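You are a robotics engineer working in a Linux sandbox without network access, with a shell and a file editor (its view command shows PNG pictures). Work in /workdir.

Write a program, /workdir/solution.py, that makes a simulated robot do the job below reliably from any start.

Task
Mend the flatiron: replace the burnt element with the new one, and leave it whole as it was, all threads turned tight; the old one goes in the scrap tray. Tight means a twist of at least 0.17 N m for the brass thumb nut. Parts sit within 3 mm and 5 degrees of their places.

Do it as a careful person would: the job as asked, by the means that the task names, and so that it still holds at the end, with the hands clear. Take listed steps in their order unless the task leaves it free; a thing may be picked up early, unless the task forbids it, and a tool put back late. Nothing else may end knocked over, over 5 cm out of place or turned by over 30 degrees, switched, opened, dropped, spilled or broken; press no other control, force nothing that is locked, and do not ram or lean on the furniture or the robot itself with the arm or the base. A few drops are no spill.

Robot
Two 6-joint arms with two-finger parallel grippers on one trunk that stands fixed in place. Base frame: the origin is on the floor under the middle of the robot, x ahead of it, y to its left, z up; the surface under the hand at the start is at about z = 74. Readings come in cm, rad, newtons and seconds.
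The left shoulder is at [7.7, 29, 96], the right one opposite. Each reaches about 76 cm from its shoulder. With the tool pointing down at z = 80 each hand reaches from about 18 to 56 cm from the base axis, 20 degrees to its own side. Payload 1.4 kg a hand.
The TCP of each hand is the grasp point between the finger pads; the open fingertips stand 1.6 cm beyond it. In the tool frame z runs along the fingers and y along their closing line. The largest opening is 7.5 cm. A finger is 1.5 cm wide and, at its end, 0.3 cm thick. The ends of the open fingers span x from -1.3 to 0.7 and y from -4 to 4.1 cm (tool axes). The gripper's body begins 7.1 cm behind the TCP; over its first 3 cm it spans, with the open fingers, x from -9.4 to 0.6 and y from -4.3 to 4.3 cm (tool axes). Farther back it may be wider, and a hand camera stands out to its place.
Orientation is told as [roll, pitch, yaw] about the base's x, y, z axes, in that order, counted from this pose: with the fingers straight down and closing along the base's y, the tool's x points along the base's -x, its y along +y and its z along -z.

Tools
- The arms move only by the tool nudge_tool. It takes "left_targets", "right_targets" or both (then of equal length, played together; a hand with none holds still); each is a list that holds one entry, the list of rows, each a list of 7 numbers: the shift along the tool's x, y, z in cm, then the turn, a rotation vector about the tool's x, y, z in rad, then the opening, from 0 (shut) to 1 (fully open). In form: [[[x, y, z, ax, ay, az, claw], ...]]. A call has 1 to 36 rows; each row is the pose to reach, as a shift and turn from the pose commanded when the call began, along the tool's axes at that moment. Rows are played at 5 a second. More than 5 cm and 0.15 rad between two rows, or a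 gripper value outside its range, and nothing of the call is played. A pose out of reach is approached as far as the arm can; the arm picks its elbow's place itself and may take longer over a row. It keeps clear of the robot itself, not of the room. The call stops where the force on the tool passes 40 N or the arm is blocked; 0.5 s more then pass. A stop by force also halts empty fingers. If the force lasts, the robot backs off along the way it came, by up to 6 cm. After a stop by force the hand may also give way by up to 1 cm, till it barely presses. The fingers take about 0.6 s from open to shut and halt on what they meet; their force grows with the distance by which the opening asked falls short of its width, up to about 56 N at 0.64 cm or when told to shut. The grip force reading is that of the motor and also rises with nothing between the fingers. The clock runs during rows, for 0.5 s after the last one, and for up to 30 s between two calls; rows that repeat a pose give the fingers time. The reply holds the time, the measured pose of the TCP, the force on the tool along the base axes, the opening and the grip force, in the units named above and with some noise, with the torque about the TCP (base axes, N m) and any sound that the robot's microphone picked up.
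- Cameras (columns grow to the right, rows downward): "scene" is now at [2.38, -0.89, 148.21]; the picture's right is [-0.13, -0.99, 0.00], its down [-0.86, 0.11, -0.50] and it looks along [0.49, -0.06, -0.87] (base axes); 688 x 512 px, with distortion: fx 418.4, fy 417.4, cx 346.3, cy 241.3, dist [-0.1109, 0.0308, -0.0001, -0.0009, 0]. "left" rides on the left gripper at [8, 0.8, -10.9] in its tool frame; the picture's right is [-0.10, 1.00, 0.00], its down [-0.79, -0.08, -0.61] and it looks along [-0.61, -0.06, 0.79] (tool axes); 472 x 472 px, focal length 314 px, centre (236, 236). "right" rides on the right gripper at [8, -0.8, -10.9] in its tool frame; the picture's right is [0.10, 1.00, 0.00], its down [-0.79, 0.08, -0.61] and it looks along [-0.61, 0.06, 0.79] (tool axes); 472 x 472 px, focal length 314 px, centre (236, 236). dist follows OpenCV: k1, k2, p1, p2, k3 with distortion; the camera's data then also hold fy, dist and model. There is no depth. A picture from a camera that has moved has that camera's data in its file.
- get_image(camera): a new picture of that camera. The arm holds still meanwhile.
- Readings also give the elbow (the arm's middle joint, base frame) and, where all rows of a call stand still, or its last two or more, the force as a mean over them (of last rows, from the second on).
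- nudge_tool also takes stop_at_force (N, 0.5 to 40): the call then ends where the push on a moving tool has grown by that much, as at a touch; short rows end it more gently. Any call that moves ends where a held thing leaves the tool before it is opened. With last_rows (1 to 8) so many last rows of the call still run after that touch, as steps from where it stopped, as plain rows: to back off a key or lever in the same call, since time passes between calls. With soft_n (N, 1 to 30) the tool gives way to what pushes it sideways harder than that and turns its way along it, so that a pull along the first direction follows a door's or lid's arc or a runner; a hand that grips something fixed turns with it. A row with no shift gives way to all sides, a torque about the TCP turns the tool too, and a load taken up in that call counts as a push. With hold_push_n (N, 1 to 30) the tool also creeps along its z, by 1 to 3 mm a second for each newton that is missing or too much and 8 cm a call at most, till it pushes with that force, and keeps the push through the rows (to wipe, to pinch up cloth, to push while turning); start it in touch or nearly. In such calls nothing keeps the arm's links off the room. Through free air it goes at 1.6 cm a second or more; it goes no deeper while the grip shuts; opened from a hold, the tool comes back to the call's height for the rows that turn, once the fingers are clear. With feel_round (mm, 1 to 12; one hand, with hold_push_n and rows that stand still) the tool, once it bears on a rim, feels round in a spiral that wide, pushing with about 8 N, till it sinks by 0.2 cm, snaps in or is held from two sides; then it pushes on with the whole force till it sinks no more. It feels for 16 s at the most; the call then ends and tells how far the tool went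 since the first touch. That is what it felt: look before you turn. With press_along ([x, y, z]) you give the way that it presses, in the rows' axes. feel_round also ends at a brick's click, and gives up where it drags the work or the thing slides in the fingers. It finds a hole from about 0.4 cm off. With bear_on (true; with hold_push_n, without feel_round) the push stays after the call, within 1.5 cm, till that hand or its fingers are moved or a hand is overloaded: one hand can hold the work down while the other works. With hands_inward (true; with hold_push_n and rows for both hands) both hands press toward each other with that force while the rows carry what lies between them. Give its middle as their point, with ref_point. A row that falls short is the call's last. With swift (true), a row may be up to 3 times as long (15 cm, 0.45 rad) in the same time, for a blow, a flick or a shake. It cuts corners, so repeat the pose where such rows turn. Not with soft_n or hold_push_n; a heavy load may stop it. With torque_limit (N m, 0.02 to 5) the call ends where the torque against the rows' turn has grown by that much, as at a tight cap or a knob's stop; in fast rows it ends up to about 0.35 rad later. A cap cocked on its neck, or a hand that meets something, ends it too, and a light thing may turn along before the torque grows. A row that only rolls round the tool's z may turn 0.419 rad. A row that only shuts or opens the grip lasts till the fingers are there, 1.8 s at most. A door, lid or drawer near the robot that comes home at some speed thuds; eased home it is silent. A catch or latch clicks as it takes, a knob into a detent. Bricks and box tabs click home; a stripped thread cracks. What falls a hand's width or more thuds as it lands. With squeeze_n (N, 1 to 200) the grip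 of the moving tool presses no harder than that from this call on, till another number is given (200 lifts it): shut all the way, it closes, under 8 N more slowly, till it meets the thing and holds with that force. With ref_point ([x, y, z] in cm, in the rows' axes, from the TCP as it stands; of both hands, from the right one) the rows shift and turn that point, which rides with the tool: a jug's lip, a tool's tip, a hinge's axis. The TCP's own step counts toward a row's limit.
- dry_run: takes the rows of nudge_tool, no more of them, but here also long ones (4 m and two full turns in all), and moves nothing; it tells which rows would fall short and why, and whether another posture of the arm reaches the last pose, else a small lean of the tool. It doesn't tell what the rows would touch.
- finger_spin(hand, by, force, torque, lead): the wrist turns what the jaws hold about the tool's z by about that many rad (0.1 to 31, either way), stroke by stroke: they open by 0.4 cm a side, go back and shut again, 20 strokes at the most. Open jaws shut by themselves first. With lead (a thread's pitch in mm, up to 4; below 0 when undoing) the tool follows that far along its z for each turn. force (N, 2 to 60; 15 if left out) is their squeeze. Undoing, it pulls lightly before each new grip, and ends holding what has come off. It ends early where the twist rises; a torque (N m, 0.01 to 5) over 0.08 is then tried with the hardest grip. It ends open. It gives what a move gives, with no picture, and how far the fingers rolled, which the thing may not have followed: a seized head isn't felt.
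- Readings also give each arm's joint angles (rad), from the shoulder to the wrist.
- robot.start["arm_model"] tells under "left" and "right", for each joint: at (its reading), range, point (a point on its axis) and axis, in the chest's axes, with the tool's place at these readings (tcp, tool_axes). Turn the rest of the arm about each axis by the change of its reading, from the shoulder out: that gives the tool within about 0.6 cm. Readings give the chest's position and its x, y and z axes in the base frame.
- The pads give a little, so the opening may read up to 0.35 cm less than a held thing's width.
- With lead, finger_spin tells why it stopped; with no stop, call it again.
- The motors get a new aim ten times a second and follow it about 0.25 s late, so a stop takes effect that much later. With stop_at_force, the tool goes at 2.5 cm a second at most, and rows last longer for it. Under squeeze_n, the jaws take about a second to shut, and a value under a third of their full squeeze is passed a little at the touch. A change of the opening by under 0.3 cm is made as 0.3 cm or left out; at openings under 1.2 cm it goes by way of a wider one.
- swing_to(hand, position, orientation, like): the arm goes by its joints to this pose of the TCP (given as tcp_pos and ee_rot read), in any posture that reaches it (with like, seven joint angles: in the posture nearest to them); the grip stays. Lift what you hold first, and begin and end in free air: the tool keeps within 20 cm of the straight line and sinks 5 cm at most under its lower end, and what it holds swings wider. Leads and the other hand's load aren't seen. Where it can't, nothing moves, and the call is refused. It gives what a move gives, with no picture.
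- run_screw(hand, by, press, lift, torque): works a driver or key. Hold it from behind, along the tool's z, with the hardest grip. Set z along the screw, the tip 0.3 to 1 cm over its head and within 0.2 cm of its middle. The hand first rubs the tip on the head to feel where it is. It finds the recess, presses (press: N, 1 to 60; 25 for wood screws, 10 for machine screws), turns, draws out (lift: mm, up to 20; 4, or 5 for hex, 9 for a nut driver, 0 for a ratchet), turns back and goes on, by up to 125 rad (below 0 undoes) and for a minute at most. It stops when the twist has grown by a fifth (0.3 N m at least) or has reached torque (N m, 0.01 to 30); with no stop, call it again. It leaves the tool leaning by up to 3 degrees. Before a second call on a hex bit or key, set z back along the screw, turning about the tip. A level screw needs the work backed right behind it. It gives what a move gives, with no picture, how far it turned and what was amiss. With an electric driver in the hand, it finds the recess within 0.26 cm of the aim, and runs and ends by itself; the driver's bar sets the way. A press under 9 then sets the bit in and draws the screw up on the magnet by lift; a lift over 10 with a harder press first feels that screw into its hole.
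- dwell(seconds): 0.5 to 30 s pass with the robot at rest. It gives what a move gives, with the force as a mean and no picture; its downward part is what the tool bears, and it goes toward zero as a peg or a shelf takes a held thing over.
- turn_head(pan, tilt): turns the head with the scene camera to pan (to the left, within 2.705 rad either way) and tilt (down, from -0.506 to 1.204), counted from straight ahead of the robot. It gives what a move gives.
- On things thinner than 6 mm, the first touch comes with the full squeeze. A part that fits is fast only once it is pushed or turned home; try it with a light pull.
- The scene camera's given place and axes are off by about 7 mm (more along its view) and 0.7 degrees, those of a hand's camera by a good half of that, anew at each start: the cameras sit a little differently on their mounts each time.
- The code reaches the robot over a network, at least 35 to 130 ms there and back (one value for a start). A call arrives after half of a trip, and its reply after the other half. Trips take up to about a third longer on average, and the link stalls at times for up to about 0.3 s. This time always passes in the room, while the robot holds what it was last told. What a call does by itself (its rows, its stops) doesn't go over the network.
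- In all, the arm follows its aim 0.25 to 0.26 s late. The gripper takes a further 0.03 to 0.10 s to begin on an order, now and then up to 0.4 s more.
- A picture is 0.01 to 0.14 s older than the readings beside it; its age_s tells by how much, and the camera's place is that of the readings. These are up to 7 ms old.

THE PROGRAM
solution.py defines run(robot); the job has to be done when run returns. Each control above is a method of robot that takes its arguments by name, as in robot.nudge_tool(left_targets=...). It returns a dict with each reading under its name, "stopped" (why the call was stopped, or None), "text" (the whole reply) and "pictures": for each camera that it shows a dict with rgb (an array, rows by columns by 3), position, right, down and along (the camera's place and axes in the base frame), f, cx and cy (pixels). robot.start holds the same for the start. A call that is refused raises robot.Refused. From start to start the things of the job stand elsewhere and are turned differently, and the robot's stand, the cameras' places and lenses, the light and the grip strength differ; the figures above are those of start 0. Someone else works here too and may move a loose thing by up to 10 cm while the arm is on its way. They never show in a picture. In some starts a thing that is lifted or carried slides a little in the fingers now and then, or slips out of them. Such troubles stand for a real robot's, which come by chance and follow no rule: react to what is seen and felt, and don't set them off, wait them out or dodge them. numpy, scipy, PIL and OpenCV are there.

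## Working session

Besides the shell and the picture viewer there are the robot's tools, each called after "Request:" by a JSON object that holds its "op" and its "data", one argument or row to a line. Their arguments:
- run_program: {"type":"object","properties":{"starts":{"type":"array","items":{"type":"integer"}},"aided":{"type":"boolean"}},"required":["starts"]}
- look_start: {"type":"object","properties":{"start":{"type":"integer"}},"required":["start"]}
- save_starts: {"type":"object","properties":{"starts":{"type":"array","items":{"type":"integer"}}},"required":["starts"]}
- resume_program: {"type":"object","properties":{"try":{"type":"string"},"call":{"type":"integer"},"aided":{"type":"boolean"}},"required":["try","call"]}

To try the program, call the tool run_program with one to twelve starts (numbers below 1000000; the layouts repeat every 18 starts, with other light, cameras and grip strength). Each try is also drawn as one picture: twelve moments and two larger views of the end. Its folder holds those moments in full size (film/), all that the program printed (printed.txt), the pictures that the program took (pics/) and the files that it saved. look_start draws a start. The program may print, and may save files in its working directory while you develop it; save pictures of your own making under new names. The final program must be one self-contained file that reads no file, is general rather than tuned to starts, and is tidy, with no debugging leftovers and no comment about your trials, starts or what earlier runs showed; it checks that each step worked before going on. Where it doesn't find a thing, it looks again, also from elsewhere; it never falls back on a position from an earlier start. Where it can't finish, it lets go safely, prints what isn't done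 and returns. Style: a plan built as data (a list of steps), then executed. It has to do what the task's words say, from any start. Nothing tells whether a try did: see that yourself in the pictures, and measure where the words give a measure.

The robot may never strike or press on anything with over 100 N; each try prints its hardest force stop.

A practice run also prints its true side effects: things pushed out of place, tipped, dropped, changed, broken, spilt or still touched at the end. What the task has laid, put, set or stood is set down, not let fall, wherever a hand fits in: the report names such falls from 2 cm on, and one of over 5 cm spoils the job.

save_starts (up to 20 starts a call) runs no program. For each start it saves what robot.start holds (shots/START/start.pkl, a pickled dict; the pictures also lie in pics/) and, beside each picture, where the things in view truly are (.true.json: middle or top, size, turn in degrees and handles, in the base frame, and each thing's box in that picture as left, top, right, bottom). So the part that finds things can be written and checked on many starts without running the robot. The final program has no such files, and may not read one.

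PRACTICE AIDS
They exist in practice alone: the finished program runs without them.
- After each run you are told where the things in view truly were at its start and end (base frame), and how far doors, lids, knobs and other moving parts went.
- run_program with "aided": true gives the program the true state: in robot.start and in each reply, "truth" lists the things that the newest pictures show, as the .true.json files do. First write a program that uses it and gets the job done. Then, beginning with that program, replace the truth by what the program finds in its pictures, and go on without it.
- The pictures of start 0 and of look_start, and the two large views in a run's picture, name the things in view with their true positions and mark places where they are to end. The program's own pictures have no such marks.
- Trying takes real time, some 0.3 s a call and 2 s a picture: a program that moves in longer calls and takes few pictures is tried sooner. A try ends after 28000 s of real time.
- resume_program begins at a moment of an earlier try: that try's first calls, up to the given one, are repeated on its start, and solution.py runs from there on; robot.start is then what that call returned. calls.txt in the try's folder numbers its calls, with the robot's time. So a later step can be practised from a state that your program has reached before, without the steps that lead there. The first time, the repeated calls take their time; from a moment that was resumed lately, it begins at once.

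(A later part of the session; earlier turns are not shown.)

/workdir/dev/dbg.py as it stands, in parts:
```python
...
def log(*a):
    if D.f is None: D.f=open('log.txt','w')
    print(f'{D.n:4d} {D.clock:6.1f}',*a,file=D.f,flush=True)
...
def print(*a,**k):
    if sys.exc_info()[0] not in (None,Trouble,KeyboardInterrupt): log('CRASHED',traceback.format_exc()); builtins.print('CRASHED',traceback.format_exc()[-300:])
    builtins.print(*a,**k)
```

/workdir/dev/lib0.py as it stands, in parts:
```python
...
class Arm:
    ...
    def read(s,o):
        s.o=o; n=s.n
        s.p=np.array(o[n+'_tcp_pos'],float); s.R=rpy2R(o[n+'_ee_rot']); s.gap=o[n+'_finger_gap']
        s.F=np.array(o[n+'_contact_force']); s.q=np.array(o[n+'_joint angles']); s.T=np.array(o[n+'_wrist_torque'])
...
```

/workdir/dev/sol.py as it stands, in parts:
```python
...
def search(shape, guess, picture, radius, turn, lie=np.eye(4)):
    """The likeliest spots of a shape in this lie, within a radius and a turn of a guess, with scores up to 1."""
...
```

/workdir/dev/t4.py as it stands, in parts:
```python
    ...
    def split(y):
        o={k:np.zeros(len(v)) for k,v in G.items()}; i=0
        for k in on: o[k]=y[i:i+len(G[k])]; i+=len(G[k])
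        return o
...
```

Request:
{"op": "run_program", "data": {
  "starts": [200,201,202,203,204,205,206,207,208,209],
  "aided": true
}}

```text
start 200: the program ran to its end; ended at 1980 s after 1392 calls; force stops 0; side effects: none; picture: runs/033_start200/film.png
truly, at the start (base frame, cm): soleplate middle [38.6, -1.7, 80.9], turned -89.0 degrees; new element middle [44.7, -38.4, 76.6], turned -89.0 degrees; chrome cover middle [38.6, -1.7, 78.0], turned -89.0 degrees; red heat knob middle [38.5, -0.8, 80.9], turned -89.0 degrees; black iron handle middle [38.5, -0.5, 82.9], turned -89.0 degrees; brass thumb nut middle [38.5, 3.9, 86.3], turned -89.0 degrees; brass thumb nut middle [38.6, -5.5, 86.3], turned -89.0 degrees; scrap top [42.3, 20.9, 75.3], turned -89.0 degrees; iron repair board middle [34.0, -8.3, 74.8], turned -89.0 degrees; scrap tray middle [42.3, 20.9, 76.3], turned -89.0 degrees; iron leaflet middle [59.7, -7.7, 87.3], turned -89.0 degrees
truly, at the end (base frame, cm): soleplate middle [27.4, -24.5, 80.9], turned -110.0 degrees; pressure plate middle [27.0, -25.5, 76.8], turned -110.0 degrees; thermostat middle [27.7, -23.7, 78.9], turned -109.0 degrees; chrome cover middle [27.5, -24.6, 78.0], turned -110.0 degrees; red heat knob middle [27.7, -23.7, 80.9], turned -110.0 degrees; black iron handle middle [24.6, 11.3, 77.5], turned -115.0 degrees; brass thumb nut middle [42.6, 1.3, 75.7], turned 34.0 degrees; brass thumb nut middle [45.1, -21.8, 75.7], turned 87.0 degrees; burnt element middle [32.7, -5.5, 75.8], turned -5.0 degrees; scrap top [42.3, 20.9, 75.3], turned -89.0 degrees; iron repair board middle [34.0, -8.3, 74.8], turned -89.0 degrees; scrap tray middle [42.3, 20.9, 76.3], turned -89.0 degrees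; iron leaflet middle [59.7, -7.7, 87.3], turned -89.0 degrees
Couldn't zoo nut: the front nut isn't as it was put.
Couldn't zoo nut: the left hand has no free way.
dev stop at zoo end

start 201: the program ran to its end; ended at 1480 s after 1064 calls; force stops 0; side effects: none; picture: runs/033_start201/film.png
truly, at the start (base frame, cm): soleplate middle [41.1, -1.8, 80.9], turned -86.0 degrees; new element middle [55.8, -37.3, 76.6], turned -87.0 degrees; chrome cover middle [41.1, -1.8, 78.0], turned -86.0 degrees; red heat knob middle [41.0, -0.9, 80.9], turned -86.0 degrees; black iron handle middle [41.0, -0.6, 82.9], turned -86.0 degrees; brass thumb nut middle [40.7, 3.8, 86.3], turned -86.0 degrees; brass thumb nut middle [41.3, -5.6, 86.3], turned -86.0 degrees; scrap top [51.9, 21.9, 75.3], turned -87.0 degrees; iron repair board middle [44.3, -7.5, 74.8], turned -87.0 degrees; scrap tray middle [51.9, 21.9, 76.3], turned -87.0 degrees; iron leaflet middle [70.0, -6.3, 87.3], turned -87.0 degrees
truly, at the end (base frame, cm): soleplate middle [35.7, -22.1, 80.9], turned -127.0 degrees; thermostat middle [36.2, -21.4, 78.9], turned 53.0 degrees; chrome cover middle [35.8, -22.1, 78.0], turned -127.0 degrees; red heat knob middle [36.2, -21.5, 80.9], turned -127.0 degrees; black iron handle middle [52.5, -12.8, 77.5], turned -56.0 degrees; brass thumb nut middle [33.0, -5.4, 75.7], turned -68.0 degrees; brass thumb nut middle [41.4, -5.7, 75.7], turned -42.0 degrees; burnt element middle [43.2, -38.1, 75.8], turned -61.0 degrees; scrap top [51.9, 21.9, 75.3], turned -87.0 degrees; iron repair board middle [44.3, -7.5, 74.8], turned -87.0 degrees; iron leaflet middle [70.0, -6.3, 87.3], turned -87.0 degrees; scrap tray middle [51.9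, 21.9, 76.3], turned -87.0 degrees
Couldn't take off the handle: the right arm was stopped: stopped in row 3 (right hand): the held thing left the tool; the commanded pose is now the measured one.
dev stop at zoo end

start 202: the program ran to its end; ended at 1974 s after 1540 calls; force stops 0; side effects: none; picture: runs/033_start202/film.png
truly, at the start (base frame, cm): soleplate middle [43.9, -1.7, 80.9], turned -73.0 degrees; new element middle [49.1, -36.6, 76.6], turned -88.0 degrees; chrome cover middle [43.9, -1.7, 78.0], turned -73.0 degrees; red heat knob middle [43.6, -0.8, 80.9], turned -73.0 degrees; black iron handle middle [43.5, -0.6, 82.9], turned -73.0 degrees; brass thumb nut middle [42.2, 3.7, 86.3], turned -73.0 degrees; brass thumb nut middle [45.0, -5.3, 86.3], turned -73.0 degrees; scrap top [45.8, 22.6, 75.3], turned -88.0 degrees; scrap tray middle [45.8, 22.6, 76.3], turned -88.0 degrees; iron repair board middle [37.9, -6.7, 74.8], turned -88.0 degrees; iron leaflet middle [63.6, -5.7, 87.3], turned -88.0 degrees
truly, at the end (base frame, cm): soleplate middle [27.9, -22.5, 80.9], turned -101.0 degrees; new element middle [28.0, -22.3, 76.6], turned -102.0 degrees; pressure plate middle [27.7, -23.5, 76.8], turned -102.0 degrees; thermostat middle [28.2, -21.6, 78.9], turned -102.0 degrees; chrome cover middle [28.0, -22.4, 78.0], turned -102.0 degrees; red heat knob middle [28.2, -21.7, 80.9], turned -102.0 degrees; black iron handle middle [44.4, -16.0, 77.5], turned -127.0 degrees; brass thumb nut middle [28.2, 15.6, 75.7], turned -105.0 degrees; brass thumb nut middle [28.6, 7.8, 75.7], turned 12.0 degrees; burnt element middle [33.4, -3.8, 75.8], turned -12.0 degrees; scrap top [45.8, 22.6, 75.3], turned -88.0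 degrees; iron repair board middle [37.9, -6.7, 74.8], turned -88.0 degrees; scrap tray middle [45.8, 22.6, 76.3], turned -88.0 degrees; iron leaflet middle [63.6, -5.7, 87.3], turned -88.0 degrees
Couldn't put on the thermostat: the thermostat doesn't go on.
Couldn't put on the cover: the cover doesn't come to rest in its place.
Couldn't put on the cover: the cover doesn't come to rest in its place.
dev stop at zoo end

start 203: the program ran to its end; ended at 1810 s after 1397 calls; force stops 0; side effects: none; picture: runs/033_start203/film.png
truly, at the start (base frame, cm): soleplate middle [42.3, -11.0, 80.9], turned -93.0 degrees; new element middle [57.0, -47.4, 76.6], turned -93.0 degrees; chrome cover middle [42.3, -11.0, 78.0], turned -93.0 degrees; red heat knob middle [42.4, -10.1, 80.9], turned -93.0 degrees; black iron handle middle [42.4, -9.8, 82.9], turned -93.0 degrees; brass thumb nut middle [42.6, -5.4, 86.3], turned -93.0 degrees; brass thumb nut middle [42.1, -14.8, 86.3], turned -93.0 degrees; scrap top [59.0, 11.9, 75.3], turned -93.0 degrees; iron repair board middle [48.5, -16.7, 74.8], turned -93.0 degrees; scrap tray middle [59.0, 11.9, 76.3], turned -93.0 degrees
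truly, at the end (base frame, cm): soleplate middle [36.5, -25.8, 80.9], turned -122.0 degrees; new element middle [36.6, -25.7, 76.6], turned -121.0 degrees; pressure plate middle [35.9, -26.6, 76.8], turned -122.0 degrees; thermostat middle [37.0, -25.0, 78.9], turned 58.0 degrees; chrome cover middle [36.5, -25.8, 78.0], turned -122.0 degrees; red heat knob middle [37.0, -25.0, 80.9], turned -122.0 degrees; black iron handle middle [40.0, -9.3, 77.5], turned -44.0 degrees; brass thumb nut middle [47.1, -41.0, 75.7], turned 0.0 degrees; brass thumb nut middle [46.5, -29.2, 75.7], turned 120.0 degrees; burnt element middle [41.7, -49.9, 75.8], turned -34.0 degrees; scrap top [59.0, 11.9, 75.3], turned -93.0 degrees; iron repair board middle [48.6, -16.7, 74.8], turned -93.0 degrees; iron leaflet middle [74.2, -17.9, 87.3], turned -93.0 degrees
Couldn't take off the cover: the right arm was stopped: stopped in row 3 (right hand): the held thing left the tool; the commanded pose is now the measured one.
Couldn't take off the plate: the right arm was stopped: stopped in row 1 (right hand): the held thing left the tool; the commanded pose is now the measured one.
Couldn't put on the thermostat: the thermostat doesn't go on.
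dev stop at zoo end

start 204: the program ran to its end; ended at 1219 s after 929 calls; force stops 0; side effects: none; picture: runs/033_start204/film.png
truly, at the start (base frame, cm): soleplate middle [42.1, -13.1, 80.9], turned -45.0 degrees; new element middle [54.9, -47.5, 76.6], turned -88.0 degrees; chrome cover middle [42.1, -13.1, 78.0], turned -45.0 degrees; red heat knob middle [41.5, -12.4, 80.9], turned -45.0 degrees; black iron handle middle [41.3, -12.2, 82.9], turned -45.0 degrees; brass thumb nut middle [38.1, -9.1, 86.3], turned -45.0 degrees; brass thumb nut middle [44.8, -15.7, 86.3], turned -45.0 degrees; scrap top [51.6, 11.7, 75.3], turned -88.0 degrees; iron repair board middle [43.7, -17.6, 74.8], turned -88.0 degrees; scrap tray middle [51.6, 11.7, 76.3], turned -88.0 degrees; iron leaflet middle [69.4, -16.6, 87.3], turned -88.0 degrees
truly, at the end (base frame, cm): soleplate middle [33.8, -25.4, 80.9], turned -122.0 degrees; thermostat middle [34.3, -24.6, 78.9], turned 148.0 degrees; chrome cover middle [33.9, -25.4, 78.0], turned -122.0 degrees; red heat knob middle [34.2, -24.7, 80.9], turned -121.0 degrees; black iron handle middle [51.3, -12.6, 77.5], turned -60.0 degrees; brass thumb nut middle [32.2, -5.7, 75.7], turned 164.0 degrees; burnt element middle [35.9, -47.9, 75.8], turned -86.0 degrees; scrap top [51.6, 11.7, 75.3], turned -88.0 degrees; iron repair board middle [43.7, -17.6, 74.8], turned -88.0 degrees; iron leaflet middle [69.4, -16.6, 87.3], turned -88.0 degrees; scrap tray middle [51.6, 11.7, 76.3], turned -88.0 degrees
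dev stop at zoo end

start 205: the program ran to its end; ended at 1701 s after 1201 calls; force stops 0; side effects: none; picture: runs/033_start205/film.png
truly, at the start (base frame, cm): soleplate middle [49.0, -13.1, 80.9], turned -85.0 degrees; new element middle [58.3, -47.9, 76.6], turned -90.0 degrees; chrome cover middle [49.0, -13.1, 78.0], turned -85.0 degrees; red heat knob middle [49.0, -12.1, 80.9], turned -85.0 degrees; black iron handle middle [48.9, -11.9, 82.9], turned -85.0 degrees; brass thumb nut middle [48.5, -7.5, 86.3], turned -85.0 degrees; brass thumb nut middle [49.4, -16.8, 86.3], turned -85.0 degrees; scrap top [57.2, 11.4, 75.3], turned -90.0 degrees; iron repair board middle [48.3, -17.6, 74.8], turned -90.0 degrees; scrap tray middle [57.2, 11.4, 76.3], turned -90.0 degrees
truly, at the end (base frame, cm): soleplate middle [37.2, -23.9, 80.9], turned -118.0 degrees; new element middle [37.3, -23.8, 76.6], turned -118.0 degrees; pressure plate middle [36.8, -24.8, 76.8], turned -118.0 degrees; thermostat middle [37.8, -23.1, 78.9], turned -118.0 degrees; chrome cover middle [37.3, -23.9, 78.0], turned -118.0 degrees; red heat knob middle [37.9, -23.0, 80.9], turned -117.0 degrees; black iron handle middle [47.6, -27.7, 77.5], turned -119.0 degrees; brass thumb nut middle [51.5, -35.0, 75.7], turned -129.0 degrees; brass thumb nut middle [35.2, 11.8, 75.7], turned 3.0 degrees; burnt element middle [44.9, -46.7, 75.8], turned -54.0 degrees; scrap top [57.2, 11.4, 75.3], turned -90.0 degrees; iron repair board middle [48.3, -17.6, 74.8], turned -90.0 degrees; iron leaflet middle [74.0, -17.5, 87.3], turned -90.0 degrees; scrap tray middle [57.2, 11.4, 76.3], turned -90.0 degrees
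Couldn't find the things: the new element is not to be seen.
Couldn't zoo nut: the left arm was stopped: stopped in row 9 (left hand): the held thing left the tool; the commanded pose is now the measured one.
dev stop at zoo end

start 206: the program ran to its end; ended at 1714 s after 1291 calls; force stops 0; side effects: none; picture: runs/033_start206/film.png
truly, at the start (base frame, cm): soleplate middle [45.9, 2.5, 80.9], turned -98.0 degrees; new element middle [47.0, -32.7, 76.6], turned -94.0 degrees; chrome cover middle [45.9, 2.5, 78.0], turned -98.0 degrees; red heat knob middle [46.1, 3.4, 80.9], turned -98.0 degrees; black iron handle middle [46.1, 3.6, 82.9], turned -98.0 degrees; brass thumb nut middle [46.7, 8.0, 86.3], turned -98.0 degrees; brass thumb nut middle [45.4, -1.3, 86.3], turned -98.0 degrees; scrap top [50.6, 26.5, 75.3], turned -94.0 degrees; iron repair board middle [39.3, -1.7, 74.8], turned -94.0 degrees; scrap tray middle [50.6, 26.5, 76.3], turned -94.0 degrees; iron leaflet middle [65.0, -3.7, 87.3], turned -94.0 degrees
truly, at the end (base frame, cm): soleplate middle [27.7, -14.5, 80.9], turned -100.0 degrees; pressure plate middle [27.5, -15.5, 76.8], turned -100.0 degrees; thermostat middle [27.8, -13.5, 78.9], turned -10.0 degrees; chrome cover middle [27.8, -14.5, 78.0], turned -100.0 degrees; red heat knob middle [27.8, -13.6, 80.9], turned -100.0 degrees; black iron handle middle [32.8, -28.8, 77.5], turned -174.0 degrees; brass thumb nut middle [27.9, -36.4, 75.7], turned -179.0 degrees; brass thumb nut middle [37.9, -40.0, 75.7], turned -153.0 degrees; burnt element middle [37.9, 5.4, 75.8], turned -153.0 degrees; scrap top [50.6, 26.5, 75.3], turned -94.0 degrees; iron repair board middle [39.3, -1.7, 74.8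], turned -94.0 degrees; scrap tray middle [50.6, 26.5, 76.3], turned -94.0 degrees; iron leaflet middle [65.0, -3.7, 87.3], turned -94.0 degrees
Couldn't zoo cover: the right arm was stopped: stopped in row 2 (right hand): the held thing left the tool; the commanded pose is now the measured one.
Couldn't zoo cover: the left arm was stopped: stopped in row 1 (left hand): the held thing left the tool; the commanded pose is now the measured one.
Couldn't put on the thermostat: the thermostat doesn't go on.
dev stop at zoo end

start 207: the program ran to its end; ended at 1427 s after 1008 calls; force stops 0; side effects: none; picture: runs/033_start207/film.png
truly, at the start (base frame, cm): soleplate middle [40.5, -9.9, 80.9], turned -89.0 degrees; new element middle [46.7, -46.4, 76.6], turned -87.0 degrees; chrome cover middle [40.5, -9.9, 78.0], turned -89.0 degrees; red heat knob middle [40.5, -9.0, 80.9], turned -89.0 degrees; black iron handle middle [40.5, -8.7, 82.9], turned -89.0 degrees; brass thumb nut middle [40.4, -4.3, 86.3], turned -89.0 degrees; brass thumb nut middle [40.6, -13.7, 86.3], turned -89.0 degrees; scrap top [42.7, 12.8, 75.3], turned -87.0 degrees; iron repair board middle [35.2, -16.6, 74.8], turned -87.0 degrees; scrap tray middle [42.7, 12.8, 76.3], turned -87.0 degrees; iron leaflet middle [60.9, -15.4, 87.3], turned -87.0 degrees
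truly, at the end (base frame, cm): soleplate middle [26.8, -33.9, 80.9], turned -94.0 degrees; thermostat middle [26.9, -33.0, 78.9], turned -94.0 degrees; chrome cover middle [26.9, -34.0, 78.0], turned -94.0 degrees; red heat knob middle [26.9, -33.0, 80.9], turned -95.0 degrees; black iron handle middle [42.5, -15.5, 77.5], turned -138.0 degrees; brass thumb nut middle [35.9, -43.8, 75.7], turned -24.0 degrees; brass thumb nut middle [44.9, -9.9, 75.7], turned 22.0 degrees; burnt element middle [31.9, -8.9, 75.8], turned -110.0 degrees; scrap top [42.7, 12.8, 75.3], turned -87.0 degrees; iron repair board middle [35.2, -16.7, 74.8], turned -87.0 degrees; iron leaflet middle [60.9, -15.4, 87.3], turned -87.0 degrees; scrap tray middle [42.7, 12.8, 76.3], turned -87.0 degrees
dev stop at zoo end

start 208: the program ran to its end; ended at 1256 s after 613 calls; force stops 0; side effects: di nut0 on the floor; picture: runs/033_start208/film.png
truly, at the start (base frame, cm): soleplate middle [39.9, -13.1, 80.9], turned -82.0 degrees; new element middle [43.5, -48.7, 76.6], turned -90.0 degrees; chrome cover middle [39.9, -13.1, 78.0], turned -82.0 degrees; red heat knob middle [39.8, -12.2, 80.9], turned -82.0 degrees; black iron handle middle [39.7, -12.0, 82.9], turned -82.0 degrees; brass thumb nut middle [39.1, -7.6, 86.3], turned -82.0 degrees; brass thumb nut middle [40.4, -16.9, 86.3], turned -82.0 degrees; scrap top [42.4, 10.6, 75.3], turned -90.0 degrees; iron repair board middle [33.4, -18.4, 74.8], turned -90.0 degrees; scrap tray middle [42.4, 10.6, 76.3], turned -90.0 degrees; iron leaflet middle [59.1, -18.4, 87.3], turned -90.0 degrees
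truly, at the end (base frame, cm): soleplate middle [28.3, -24.7, 80.9], turned -85.0 degrees; new element middle [43.5, -48.7, 76.6], turned -90.0 degrees; chrome cover middle [28.3, -24.7, 78.0], turned -85.0 degrees; red heat knob middle [28.2, -23.8, 80.9], turned -85.0 degrees; black iron handle middle [28.2, -23.5, 82.9], turned -85.0 degrees; brass thumb nut middle [32.0, -19.1, 1.0], turned 2.0 degrees; brass thumb nut middle [22.2, -53.8, 75.7], turned -137.0 degrees; scrap top [42.4, 10.6, 75.3], turned -90.0 degrees; iron repair board middle [33.4, -18.4, 74.8], turned -90.0 degrees; scrap tray middle [42.4, 10.6, 76.3], turned -90.0 degrees; iron leaflet middle [59.1, -18.4, 87.3], turned -90.0 degrees
Couldn't undo the rear nut: the right arm was stopped: stopped in row 2 (right hand): the held thing left the tool; the commanded pose is now the measured one.
Couldn't undo the rear nut: the rear nut is not to be seen.
Couldn't undo the rear nut: the rear nut is not to be seen.
Couldn't undo the rear nut: the rear nut is not to be seen.
Couldn't undo the rear nut: the rear nut is not to be seen.
Couldn't undo the rear nut: the rear nut is not to be seen.
Couldn't undo the rear nut: the rear nut is not to be seen.
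Couldn't undo the rear nut: the rear nut is not to be seen.
Not done: undo the rear nut; take off the handle; take off the knob; take off the cover; zoo cover; take off the plate; take off the burnt element; put on the new element; free the plate; zoo thermostat; zoo plate; put on the plate; put on the thermostat; put on the cover; put on the knob; zoo end; put on the handle; tighten the front nut; tighten the rear nut; scrap the burnt element; put the iron back; inspect the iron; draw the hands back.

start 209: the program ran to its end; ended at 1174 s after 817 calls; force stops 0; side effects: none; picture: runs/033_start209/film.png
truly, at the start (base frame, cm): soleplate middle [35.6, -12.3, 80.9], turned -72.0 degrees; new element middle [47.9, -47.3, 76.6], turned -85.0 degrees; chrome cover middle [35.6, -12.3, 78.0], turned -72.0 degrees; red heat knob middle [35.3, -11.4, 80.9], turned -72.0 degrees; black iron handle middle [35.2, -11.1, 82.9], turned -72.0 degrees; brass thumb nut middle [33.9, -6.9, 86.3], turned -72.0 degrees; brass thumb nut middle [36.7, -15.9, 86.3], turned -72.0 degrees; iron repair board middle [35.2, -18.0, 74.8], turned -85.0 degrees; scrap tray middle [41.6, 11.7, 76.3], turned -85.0 degrees; iron leaflet middle [60.9, -15.7, 87.3], turned -85.0 degrees
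truly, at the end (base frame, cm): soleplate middle [26.2, -18.2, 80.9], turned -109.0 degrees; new element middle [26.3, -18.1, 76.6], turned -109.0 degrees; pressure plate middle [30.6, -4.5, 76.9], turned 18.0 degrees; thermostat middle [38.8, -56.0, 77.0], turned -58.0 degrees; chrome cover middle [43.7, -15.9, 77.2], turned -82.0 degrees; red heat knob middle [27.2, -55.5, 75.5], turned 180.0 degrees; black iron handle middle [27.0, 8.5, 77.5], turned -83.0 degrees; brass thumb nut middle [27.9, -47.2, 75.7], turned -73.0 degrees; brass thumb nut middle [36.6, -46.1, 75.7], turned -115.0 degrees; burnt element middle [33.1, -33.0, 75.8], turned -143.0 degrees; scrap top [41.6, 11.6, 75.3], turned -85.0 degrees; iron repair board middle [35.2, -18.0, 74.8], turned -85.0 degrees; scrap tray middle [41.6, 11.6, 76.3], turned -85.0 degrees
Couldn't put on the plate: there is no room for the plate.
Couldn't put on the plate: there is no room for the plate.
Couldn't put on the plate: there is no room for the plate.
Couldn't put on the plate: there is no room for the plate.
Couldn't put on the plate: there is no room for the plate.
Couldn't put on the plate: there is no room for the plate.
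Couldn't put on the plate: there is no room for the plate.
Couldn't put on the plate: there is no room for the plate.
Not done: put on the plate; put on the thermostat; put on the cover; put on the knob; zoo end; put on the handle; tighten the front nut; tighten the rear nut; scrap the burnt element; put the iron back; inspect the iron; draw the hands back.
```

```bash
cd /workdir; for s in 200 201 202 203 204 205 206 207 208 209; do cp -r runs/033_start$s/pics keep/033_start$s; done; du -sh keep; python - <<'E'
import re,glob,numpy as np
for f in sorted(glob.glob('/workdir/runs/033_*/log.txt')):
    L=open(f).read().split('\n'); out=[]
    for i,l in enumerate(L):
        if ' FALLEN ' in l:
            m=re.search(r'FALLEN (.*) (True|False) \((.*)\) \[(.*)\] tilt (\d+) vote (\S+) other (\S+) n(\d+)',l); p=np.array(m[4].split(),float); T=[]
            for x in L[i+1:i+4]:
                k=re.search(r' T .* \[(.*)\] \S+ (\d+) \[',x)
                if not k: break
                T.append((np.linalg.norm(np.array(eval(k[1]))-p),int(k[2])))
            d,t=min(T) if T else (-1,-1); bad=m[2]=='False' or d>1.3+(m[1]=='plate') or abs(t-int(m[5]))>8
            out.append(f"{'**'+l.split()[0]+':' if bad else ''}{m[1][:3]}{'' if m[2]=='True' else '-'}{'F' if '14' in m[3] else ''} {m[5]}"+(f"/{t} d{d:.1f}" if bad else '')+f" {m[6][1:]}"+(f"/{m[7][1:]}" if float(m[7])>.65 else ''))
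        if ' ZOO ' in l and 'set' not in l: out.append('['+' '.join(l.split()[3:])+']')
        if ' SHADE ' in l: out.append('('+l.split()[3][:3]+l.split()[-1]+')')
    print(f[18:26],' '.join(out))
E
```

```text
657M	keep
start200 [nut 4] fro 40 .91 fro 40 .89 fro 40 .88 fro 40 .88 fro 90 .76/.67 fro 90 .78/.76 fro 90 .65 fro 90 .85 fro 90 .78 fro 90 .68 fro 90 .63 fro 90 .68 fro 90 .70/.69 fro 90 .75/.68 fro 90 .80/.69 fro 0 .92 fro 0 .99 [lean cover soleplate] cov 7 .85 [thermo 1] the 111 .90 the 111 .86 the 113 .84 the 113 .81 the 90 .85 the 89 .77 the 0 .83 [lean plate soleplate] pla 10 .99
start201 [nut 0] fro 0 .97 fro 0 .94 fro 0 .95 fro 0 .97 (han0.8) [thermo 2] pla 3 .89 (the0.0) **699:the- 112/0 d8.4 .48 the 0 .91 [lean plate soleplate] pla 4 .00
start202 [nut 1] fro 40 .87 fro 40 .90 fro 40 .86 fro 40 .92 fro 40 .88 fro 0 .92 fro 0 .95 [thermo 1] the 111 .91 the 110 .95 the 91 .79 pla 1 .99 (the0.0) **793:the- 0/90 d8.7 .59 theF 91 .81/.69 the 90 .80 the 91 .76 the 90 .78 the 90 .85 the 1 .86
start203 [nut 1] fro 40 .84 fro 40 .75 fro 40 .89 fro 0 .93 fro 0 .93 cov 0 .84 [lean cover soleplate] cov 1 .92 (pla0.95) (the0.78) [thermo 0] pla 1 .95 (the0.0) **844:the- 0/0 d11.2 .53 theF 0 .88 the 0 .87 [lean plate soleplate] pla 1 .94
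start204 [nut 1] fro 0 .98 fro 0 .98 [thermo 2] pla 0 .99 (the0.0) **653:the- 0/-1 d-1.0 .58 theF 0 .93/.72 the 0 .92
start205 [nut 4] fro 40 .86 fro 40 .87 fro 90 .85 fro 90 .87/.69 fro 90 .74 fro 90 .77 fro 0 .93 fro 0 .92 [lean cover soleplate] cov 0 .94 [thermo 1] the 111 .92 the 112 .91 the 91 .85 pla 1 .97 (the0.0) **845:the- 0/90 d8.1 .60 **856:the- 89/90 d37.3 .43 theF 90 .89 the 90 .87 the 90 .92 the 91 .85 the 90 .84 the 1 .94
start206 [nut 0] fro 0 .99 fro 0 .83 fro 0 .94/.69 fro 0 .90 [lean cover soleplate] cov 9 .94 cov 9 .92 cov 9 .85 [thermo 2] pla 0 .96 (the0.0) **755:the- 112/0 d10.8 .64 theF 0 .95 the 0 .92 [lean plate soleplate] pla 1 .96
start207 [nut 1] fro 40 .93 fro 40 .84 fro 40 .94 fro 40 .87 fro 0 .95 fro 0 .94 [lean cover soleplate] cov 9 .93 [thermo 2] the 0 .90 [lean plate soleplate] pla 4 .89
start208 [nut 0] **232:fro 0/0 d1.7 .93 **244:fro 0/0 d1.7 .82 **275:fro 0/0 d1.8 .97 **364:rea- 90/0 d35.3 .56 **375:reaF 40/0 d47.0 .70 **384:rea- 40/0 d50.8 .25 **402:rea- 90/0 d30.7 .52 **413:reaF 40/0 d50.5 .66 **422:rea- 40/0 d54.7 .44 **440:rea- 180/0 d34.5 .53 **451:reaF 90/0 d26.2 .63 **460:rea- 90/0 d25.5 .46 **478:rea- 90/0 d29.8 .42 **489:reaF 90/0 d25.4 .59 **498:rea- 90/0 d28.6 .52 **516:rea- 40/0 d30.6 .45 **527:reaF 40/0 d49.4 .73 **536:rea- 41/0 d54.7 .49 **554:rea- 90/0 d37.2 .54 **565:reaF 90/0 d25.5 .53 **574:rea- 90/0 d24.0 .46 **592:rea- 90/0 d33.7 .47 **603:reaF 40/0 d49.4 .60 **612:rea- 40/0 d55.0 .50
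start209 [nut 0] fro 0 .90 fro 0 .94 fro 0 .93 [lean cover soleplate] cov 6 .83 [thermo 2] pla 1 .94 (the0.0) **699:the- 0/0 d9.2 .58 theF 0 .90/.66 the 0 .86 [lean plate soleplate] pla 19 .98
```

```bash
cd /workdir; ls; ls runs | tail -30; wc -l dev/src/*
```

```text
__pycache__
dev
keep
pics
runs
shots
solution.py
solution_027_clean.py
solution_029_clean.py
start0
view
027_start142
027_start143
027_start144
028_start136
029_start145
029_start146
029_start147
029_start148
029_start149
029_start150
029_start151
029_start152
029_start153
029_start154
030_start146
030_start150
030_start151
030_start152
031_start151
032_start146
033_start200
033_start201
033_start202
033_start203
033_start204
033_start205
033_start206
033_start207
033_start208
033_start209
   18 dev/src/00_head.py
   87 dev/src/10_geometry.py
  108 dev/src/20_shapes.py
  127 dev/src/25_parts.py
  159 dev/src/30_vision.py
  210 dev/src/40_arm.py
   79 dev/src/45_calibration.py
  275 dev/src/50_bench.py
  286 dev/src/60_looking.py
  353 dev/src/70_handling.py
  225 dev/src/80_plan.py
 1927 total
```

```bash
cd /workdir; cat dev/src/50_bench.py
```

```text
# --------------------------------------------------------------------------------- the bench

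@functools.cache
def footprint(name):
    """Points spread over the underside of the room that a thing takes up."""
    prism = BULK[name][0]
    spots = np.vstack([prism.outline, prism.rim[4::9], 0.35 * prism.rim[::16] + 0.65 * prism.rim.mean(0)])
    return np.c_[spots, np.full(len(spots), prism.bottom)]


def clearance(points, prisms):
    """The least distance of each set of points from the prisms."""
    return np.min([np.maximum(prism.outside(points), points[..., 2] - prism.top).min(-1) for prism in prisms], axis=0)


class Bench:
    """The robot and what it knows: the `places` of the loose things, the `seats` of the parts
    that ride on a `carrier`, and the `spots` that are kept free to lay things on."""

    def __init__(self, robot):
        self.robot = robot
        self.arms = self.right, self.left = Arm(robot, "right"), Arm(robot, "left")
        self.scene_error, self.levelling = np.eye(4), np.eye(4)
        self.places, self.spots, self.home, self.lost = {"robot": np.eye(4)}, {}, None, None
        self.carrier = {name: "soleplate" for name in SEATS if name != "new element"}
        self.seats = dict(SEATS)
        self.attach("thermostat")
        self.failed_grips = collections.Counter()
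        self.random = np.random.default_rng(0)

    def root(self, name):
        return self.root(self.carrier[name]) if name in self.carrier else name

    def members(self, name):
        """A loose thing and the parts that ride on it."""
        return [name] + [rider for rider in self.carrier if self.root(rider) == name]

    def on_root(self, name):
        return self.on_root(self.carrier[name]) @ self.seats[name] if name in self.carrier else np.eye(4)

    def pose_of(self, name):
        return self.places[self.root(name)] @ self.on_root(name)

    def on_iron(self, name, place, within=1.5):
        """Whether a part at this place is in or above its seat."""
        return name in SEATS and apart(place, self.places["soleplate"] @ SEATS[name]) < within

    def shape(self, name, only=None):
        """A loose thing with its riders. The thermostat, which has play, or all but `only` just hide the rest."""
        shown = {only} if only else {name} | SEATS.keys() - {"thermostat"}
        return [prism.moved(self.on_root(member), member in shown)
                for member in self.members(name) for prism in SHAPES[member]]

    def weight(self, name):
        return sum(WEIGHT[member] for member in self.members(name))

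    def attach(self, name, carrier=None, height=0.):
        self.places.pop(name, None)
        self.carrier[name] = carrier = carrier or ("plate" if name == "thermostat" else "soleplate")
        self.seats[name] = inverse(SEATS.get(carrier, np.eye(4))) @ raised(SEATS[name], height)

    def detach(self, name):
        self.places[name] = self.pose_of(name)
        self.carrier.pop(name, None)

    def obstacles(self, *ignored, spots=()):
        ignored = {*ignored, *(arm.held for arm in self.arms)}
        return [prism.moved(T) for name, T in [*self.places.items(), *spots] if name not in ignored
                for prism in BULK[name]]

    def random_spots(self, count):
        return self.places["board"] @ flat(*self.random.uniform([-39, -14, 0, -2], [39, 14, 0, 2], (count, 4)).T)

    def support(self, name, spots):
        """How far the bearing part of a thing lies inside the board's edge."""
        core = footprint(name) * [0.75, 0.6, 1] - [1.5, 0, 0]
        return -SHAPES["board"][0].outside(apply(inverse(self.places["board"]) @ spots, core)).max(-1)


# ---------------------------------------------------------------------------------- planning

AMPLE, MOST_MOMENT = 2.5, 600
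BENEATH = {"new element": "sticks", "plate": "burnt element", "burnt element": "tray"}


def reach_ease(bench, arm, tools, lift=5.):
    wrist_room = clearance(apply(inverse(bench.places["board"]), arm.wrist(tools)), BULK["board"])
    return np.min([arm.leeway(tools), arm.leeway(raised(tools, lift)), wrist_room], axis=0)


def hold_ease(bench, arm, name, hold, places):
    """The margin, of reach and of room, with which a hand can take a thing at these places."""
    tools = places @ hold.tool
    hull = hand_hull(hold.opening)
    rooms = [clearance(apply(tools, hull), bench.obstacles(name, BENEATH.get(name))),
             apply(tools, hull[hull[:, 2] < -4.5])[..., 2].min(-1) - FLOOR]
    return np.minimum(np.min([reach_ease(bench, arm, tools), *rooms], axis=0), AMPLE)


def grips(bench, name):
    return [(arm, hold._replace(yaw=hold.yaw - flip, pitch=hold.pitch + lean)) for arm in bench.arms
            for hold in HOLDS[name] for flip in (0, np.pi) for lean in 0.12 * np.arange(-8, 8)]


def grip_eases(bench, name, places):
    """How well each grip suits each place: the fingers should point down and close level, a load be near."""
    eases = []
    for arm, hold in grips(bench, name):
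        tools = places @ hold.tool
        strain = np.maximum(bench.weight(name) * apart(tools, arm.base) / MOST_MOMENT - 1, 0)
        eases.append(hold_ease(bench, arm, name, hold, places) - (np.pi - tilt_of(tools)) - 10 * tools[:, 2, 1] ** 2
                     - 15 * strain - 0.4 * bench.failed_grips[name, arm, hold.yaw])
    return np.array(eases)


def move_eases(bench, name, ends, places):
    """For each of the ends, how well the best grip serves for a move between it and each place."""
    between = grip_eases(bench, name, places)
    return np.array([np.minimum(between, end[:, None]).max(0) for end in grip_eases(bench, name, np.array(ends)).T])


def free_spots(bench, name):
    spots = bench.random_spots(6000)
    room = np.minimum(bench.support(name, spots), clearance(apply(spots, footprint(name)), bench.obstacles(name)))
    if room.max() < 0.7:
        raise Trouble(f"there is no room for the {name}")
    return spots[room >= np.clip(room.max() - 0.7, 0.7, 2)][:300]


def work_at(name):
    """The tool poses, each with its gap and lift, that the right hand takes up at a thing's spot."""
    if name == "soleplate":
        return [(SEATS[part] @ HOLDS[part][0].tool, HOLDS[part][0].opening, STUD_TOP + 3.5 - SEATS[part][2, 3])
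                for part in SEATS]
    hold = HOLDS[name][0]
    prying = [(WEDGE.tool, WEDGE.width, 5.), (PRIED["plate"] @ hold.tool, hold.opening, 5.)]
    return [(hold.tool, hold.opening, 5.)] + prying * (name == "plate")


@functools.cache
def claim(name):
    """Points on a thing at its spot and on the hand that works there."""
    points = [apply(tool, hand_hull(gap)) for tool, gap, _ in work_at(name)]
    if name == "soleplate":
        points.append(np.c_[disc(SHAFT, 0, 11.5) * [1.4, 1], np.full(20, 19.5)])
    return np.unique(np.vstack([footprint(name), *points]), axis=0)


def work_ease(bench, name, spots, obstacles):
    """The margin, of reach and of room, with which the right hand can work on a thing at these spots."""
    reaches = [reach_ease(bench, bench.right, spots @ tool, lift) for tool, _, lift in work_at(name)]
    rooms = [bench.support(name, spots), clearance(apply(spots, claim(name)), obstacles)]
    return np.minimum(np.min(reaches + rooms, axis=0), AMPLE)


def work_spots(bench, name, obstacles):
    spots = bench.random_spots(12000)
    spots = spots[np.minimum(bench.right.leeway(spots @ work_at(name)[0][0]), bench.support(name, spots)) > 0][:1500]
    ease = work_ease(bench, name, spots, obstacles)
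    if not np.any(ease > 0):
        raise Trouble(f"there is no room for the {name}")
    return spots[ease > min(ease.max() - 0.8, 0)]


def best_spot(bench, name, options, spots, ignored):
    """The option that leaves the most margin beside the spots of the other things, and that margin."""
    others = [(other, spot) for other, spot in spots.items() if other != name]
    ease = work_ease(bench, name, options, bench.obstacles(ignored, spots=others))
    for other, spot in others:
        ease = np.minimum(ease, clearance(apply(inverse(options) @ spot, claim(other)), BULK[name]))
    return options[ease.argmax()], ease.max()


def spot_for(bench, name):
    """The spot kept for a thing, or a new one if something lies there now."""
    obstacles = bench.obstacles(name, BENEATH.get(name))
    if name not in bench.spots or work_ease(bench, name, bench.spots[name], obstacles) < 0:
        options = work_spots(bench, name, bench.obstacles(name))
        bench.spots[name] = best_spot(bench, name, options, bench.spots, name)[0]
    return bench.spots[name]


def lay_out(bench, choices, fixed):
    """Give each thing a spot, then let them shuffle apart; gives the least margin and the spots."""
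    spots, margins = dict(fixed), {}
    for shuffle in np.geomspace(2.5, 0.4, 9):
        for name in (name for name in choices if name not in fixed):
            tried = bench.random.choice(choices[name], 50)
            if name in spots:
                shifts = bench.random.normal(0, shuffle, (50, 4)) * [1, 1, 0, 0.1]
                tried = np.vstack([[spots[name]], spots[name] @ flat(*shifts.T), tried])
            spots[name], margins[name] = best_spot(bench, name, tried, spots, "soleplate")
        if min(margins.values()) >= AMPLE:
            break
    return min(margins.values()), spots


def arrange(bench):
    """Choose where the iron is worked on, at best where it stands, and where its parts wait."""
    obstacles, iron, element = bench.obstacles("soleplate"), bench.places["soleplate"], bench.places["new element"]
    choices = {name: work_spots(bench, name, obstacles)
               for name in ("soleplate", "plate", "cover", "new element", "handle", "knob", "front nut", "rear nut")}
    for name in ("soleplate", "new element"):
        direct, = move_eases(bench, name, [bench.places[name]], choices[name][:300])
        choices[name] = choices[name][:300][direct > direct.max() - 0.6]
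    at_hand = hold_ease(bench, bench.right, "new element", ELEMENT_HOLDS[0], element) > 0.5
    may_stay, best = work_ease(bench, "soleplate", iron, obstacles) > 1, 0.
    for attempt in range(16):
        stays = may_stay and attempt < 2
        margin, spots = lay_out(bench, choices, dict([("new element", element)] * int(at_hand)
                                                     + [("soleplate", iron)] * int(stays)))
        if margin + stays / 2 > best:
            best, bench.spots = margin + stays / 2, spots
        if best > 2:
            break
    if not bench.spots:
        raise Trouble("there is no room to work on the board")


def needed_lift(bench, points):
    """How far each set of points has to rise to pass over the board and everything on it."""
    tops = [np.where(prism.outside(points) < (1.8 if prism.top < FLOOR + 15 else 0), prism.top, FLOOR)
            for prism in bench.obstacles()]
    return np.maximum(np.max(tops - points[..., 2], axis=(0, -1)) + 1.8, 0)


def direct_ways(arm, goal):
    """Poses on the straight line to a goal, and on the curve along which the joints turn evenly."""
    curve = arm.forward(np.linspace(arm.joints(arm.aim), arm.joints(goal), 41))
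    headings = np.unwrap(yaw_of(curve))
    turn = headings[-1] - headings[0]
    lean = step_between(arm.aim, flat(yaw=-turn) @ goal)[3:]
    straight = flat(yaw=np.linspace(0, turn, 41)) @ pose(turn=np.linspace(0, lean, 41)) @ arm.aim
    straight[:, :3, 3] = np.linspace(point(arm.aim), point(goal), 41)
    return straight, curve


def route(bench, arm, goal):
    """A low and short way from straight over the tool to straight over a goal. Loads stay over the board."""
    ways, early = [], np.interp(np.arange(41), [0, 8, 32], [0, 1, 0])[:, None]
    for size, direct in itertools.product(np.linspace(0, 9, 25), direct_ways(arm, goal)):
        first, last = detours = bench.random.normal(0, size, (2, 3)) * [1, 1, 0] * bench.random.integers(0, 2, (2, 1))
        way = pose(early * first + early[::-1] * last) @ direct
        lift = np.pad(needed_lift(bench, arm.hull(way)), 1)
        lift = np.max([lift[:-2], lift[1:-1], lift[2:]], axis=0)
        way = raised(way, np.minimum(np.maximum.accumulate(lift), np.maximum.accumulate(lift[::-1])[::-1]))
        strain = max(0.2 - arm.leeway(way).min(), 0)
        overhang = max(1 - bench.support(arm.held, way @ arm.grasp).min(), 0) if arm.held else 0
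        ways.append((way[:, 2, 3].mean() + 0.3 * np.linalg.norm(detours, axis=1).sum() + 10 * strain + overhang, way))
        if strain + overhang == 0 and lift.max() < max(lift[0], lift[-1], 4) + 1:
            break
    way = min(ways, key=lambda entry: entry[0])[1]
    if arm.leeway(way).min() < -2 or arm.leeway(goal) < -0.5:
        raise Trouble(f"the {arm.name} hand has no free way")
    return way


def travel(bench, arm, goal):
    """Move a hand through free air; the other one first gets out of the way."""
    if goal is not arm.rest:
        withdraw(bench, *(other for other in bench.arms if other is not arm))
    way, pace = route(bench, arm, goal), 2.5 if arm.held else 4.
    if way[0][2, 3] > arm.aim[2, 3] + 1:
        arm.follow(line(arm.aim, way[0], 2.))
    arm.swing(way, pace)
    if way[-1][2, 3] > goal[2, 3] + 0.2:
        arm.follow(line(arm.aim, goal, 2.))


def withdraw(bench, *arms):
    for arm in arms or bench.arms:
        if arm.miss(arm.rest) > 3:
            travel(bench, arm, arm.rest)
```

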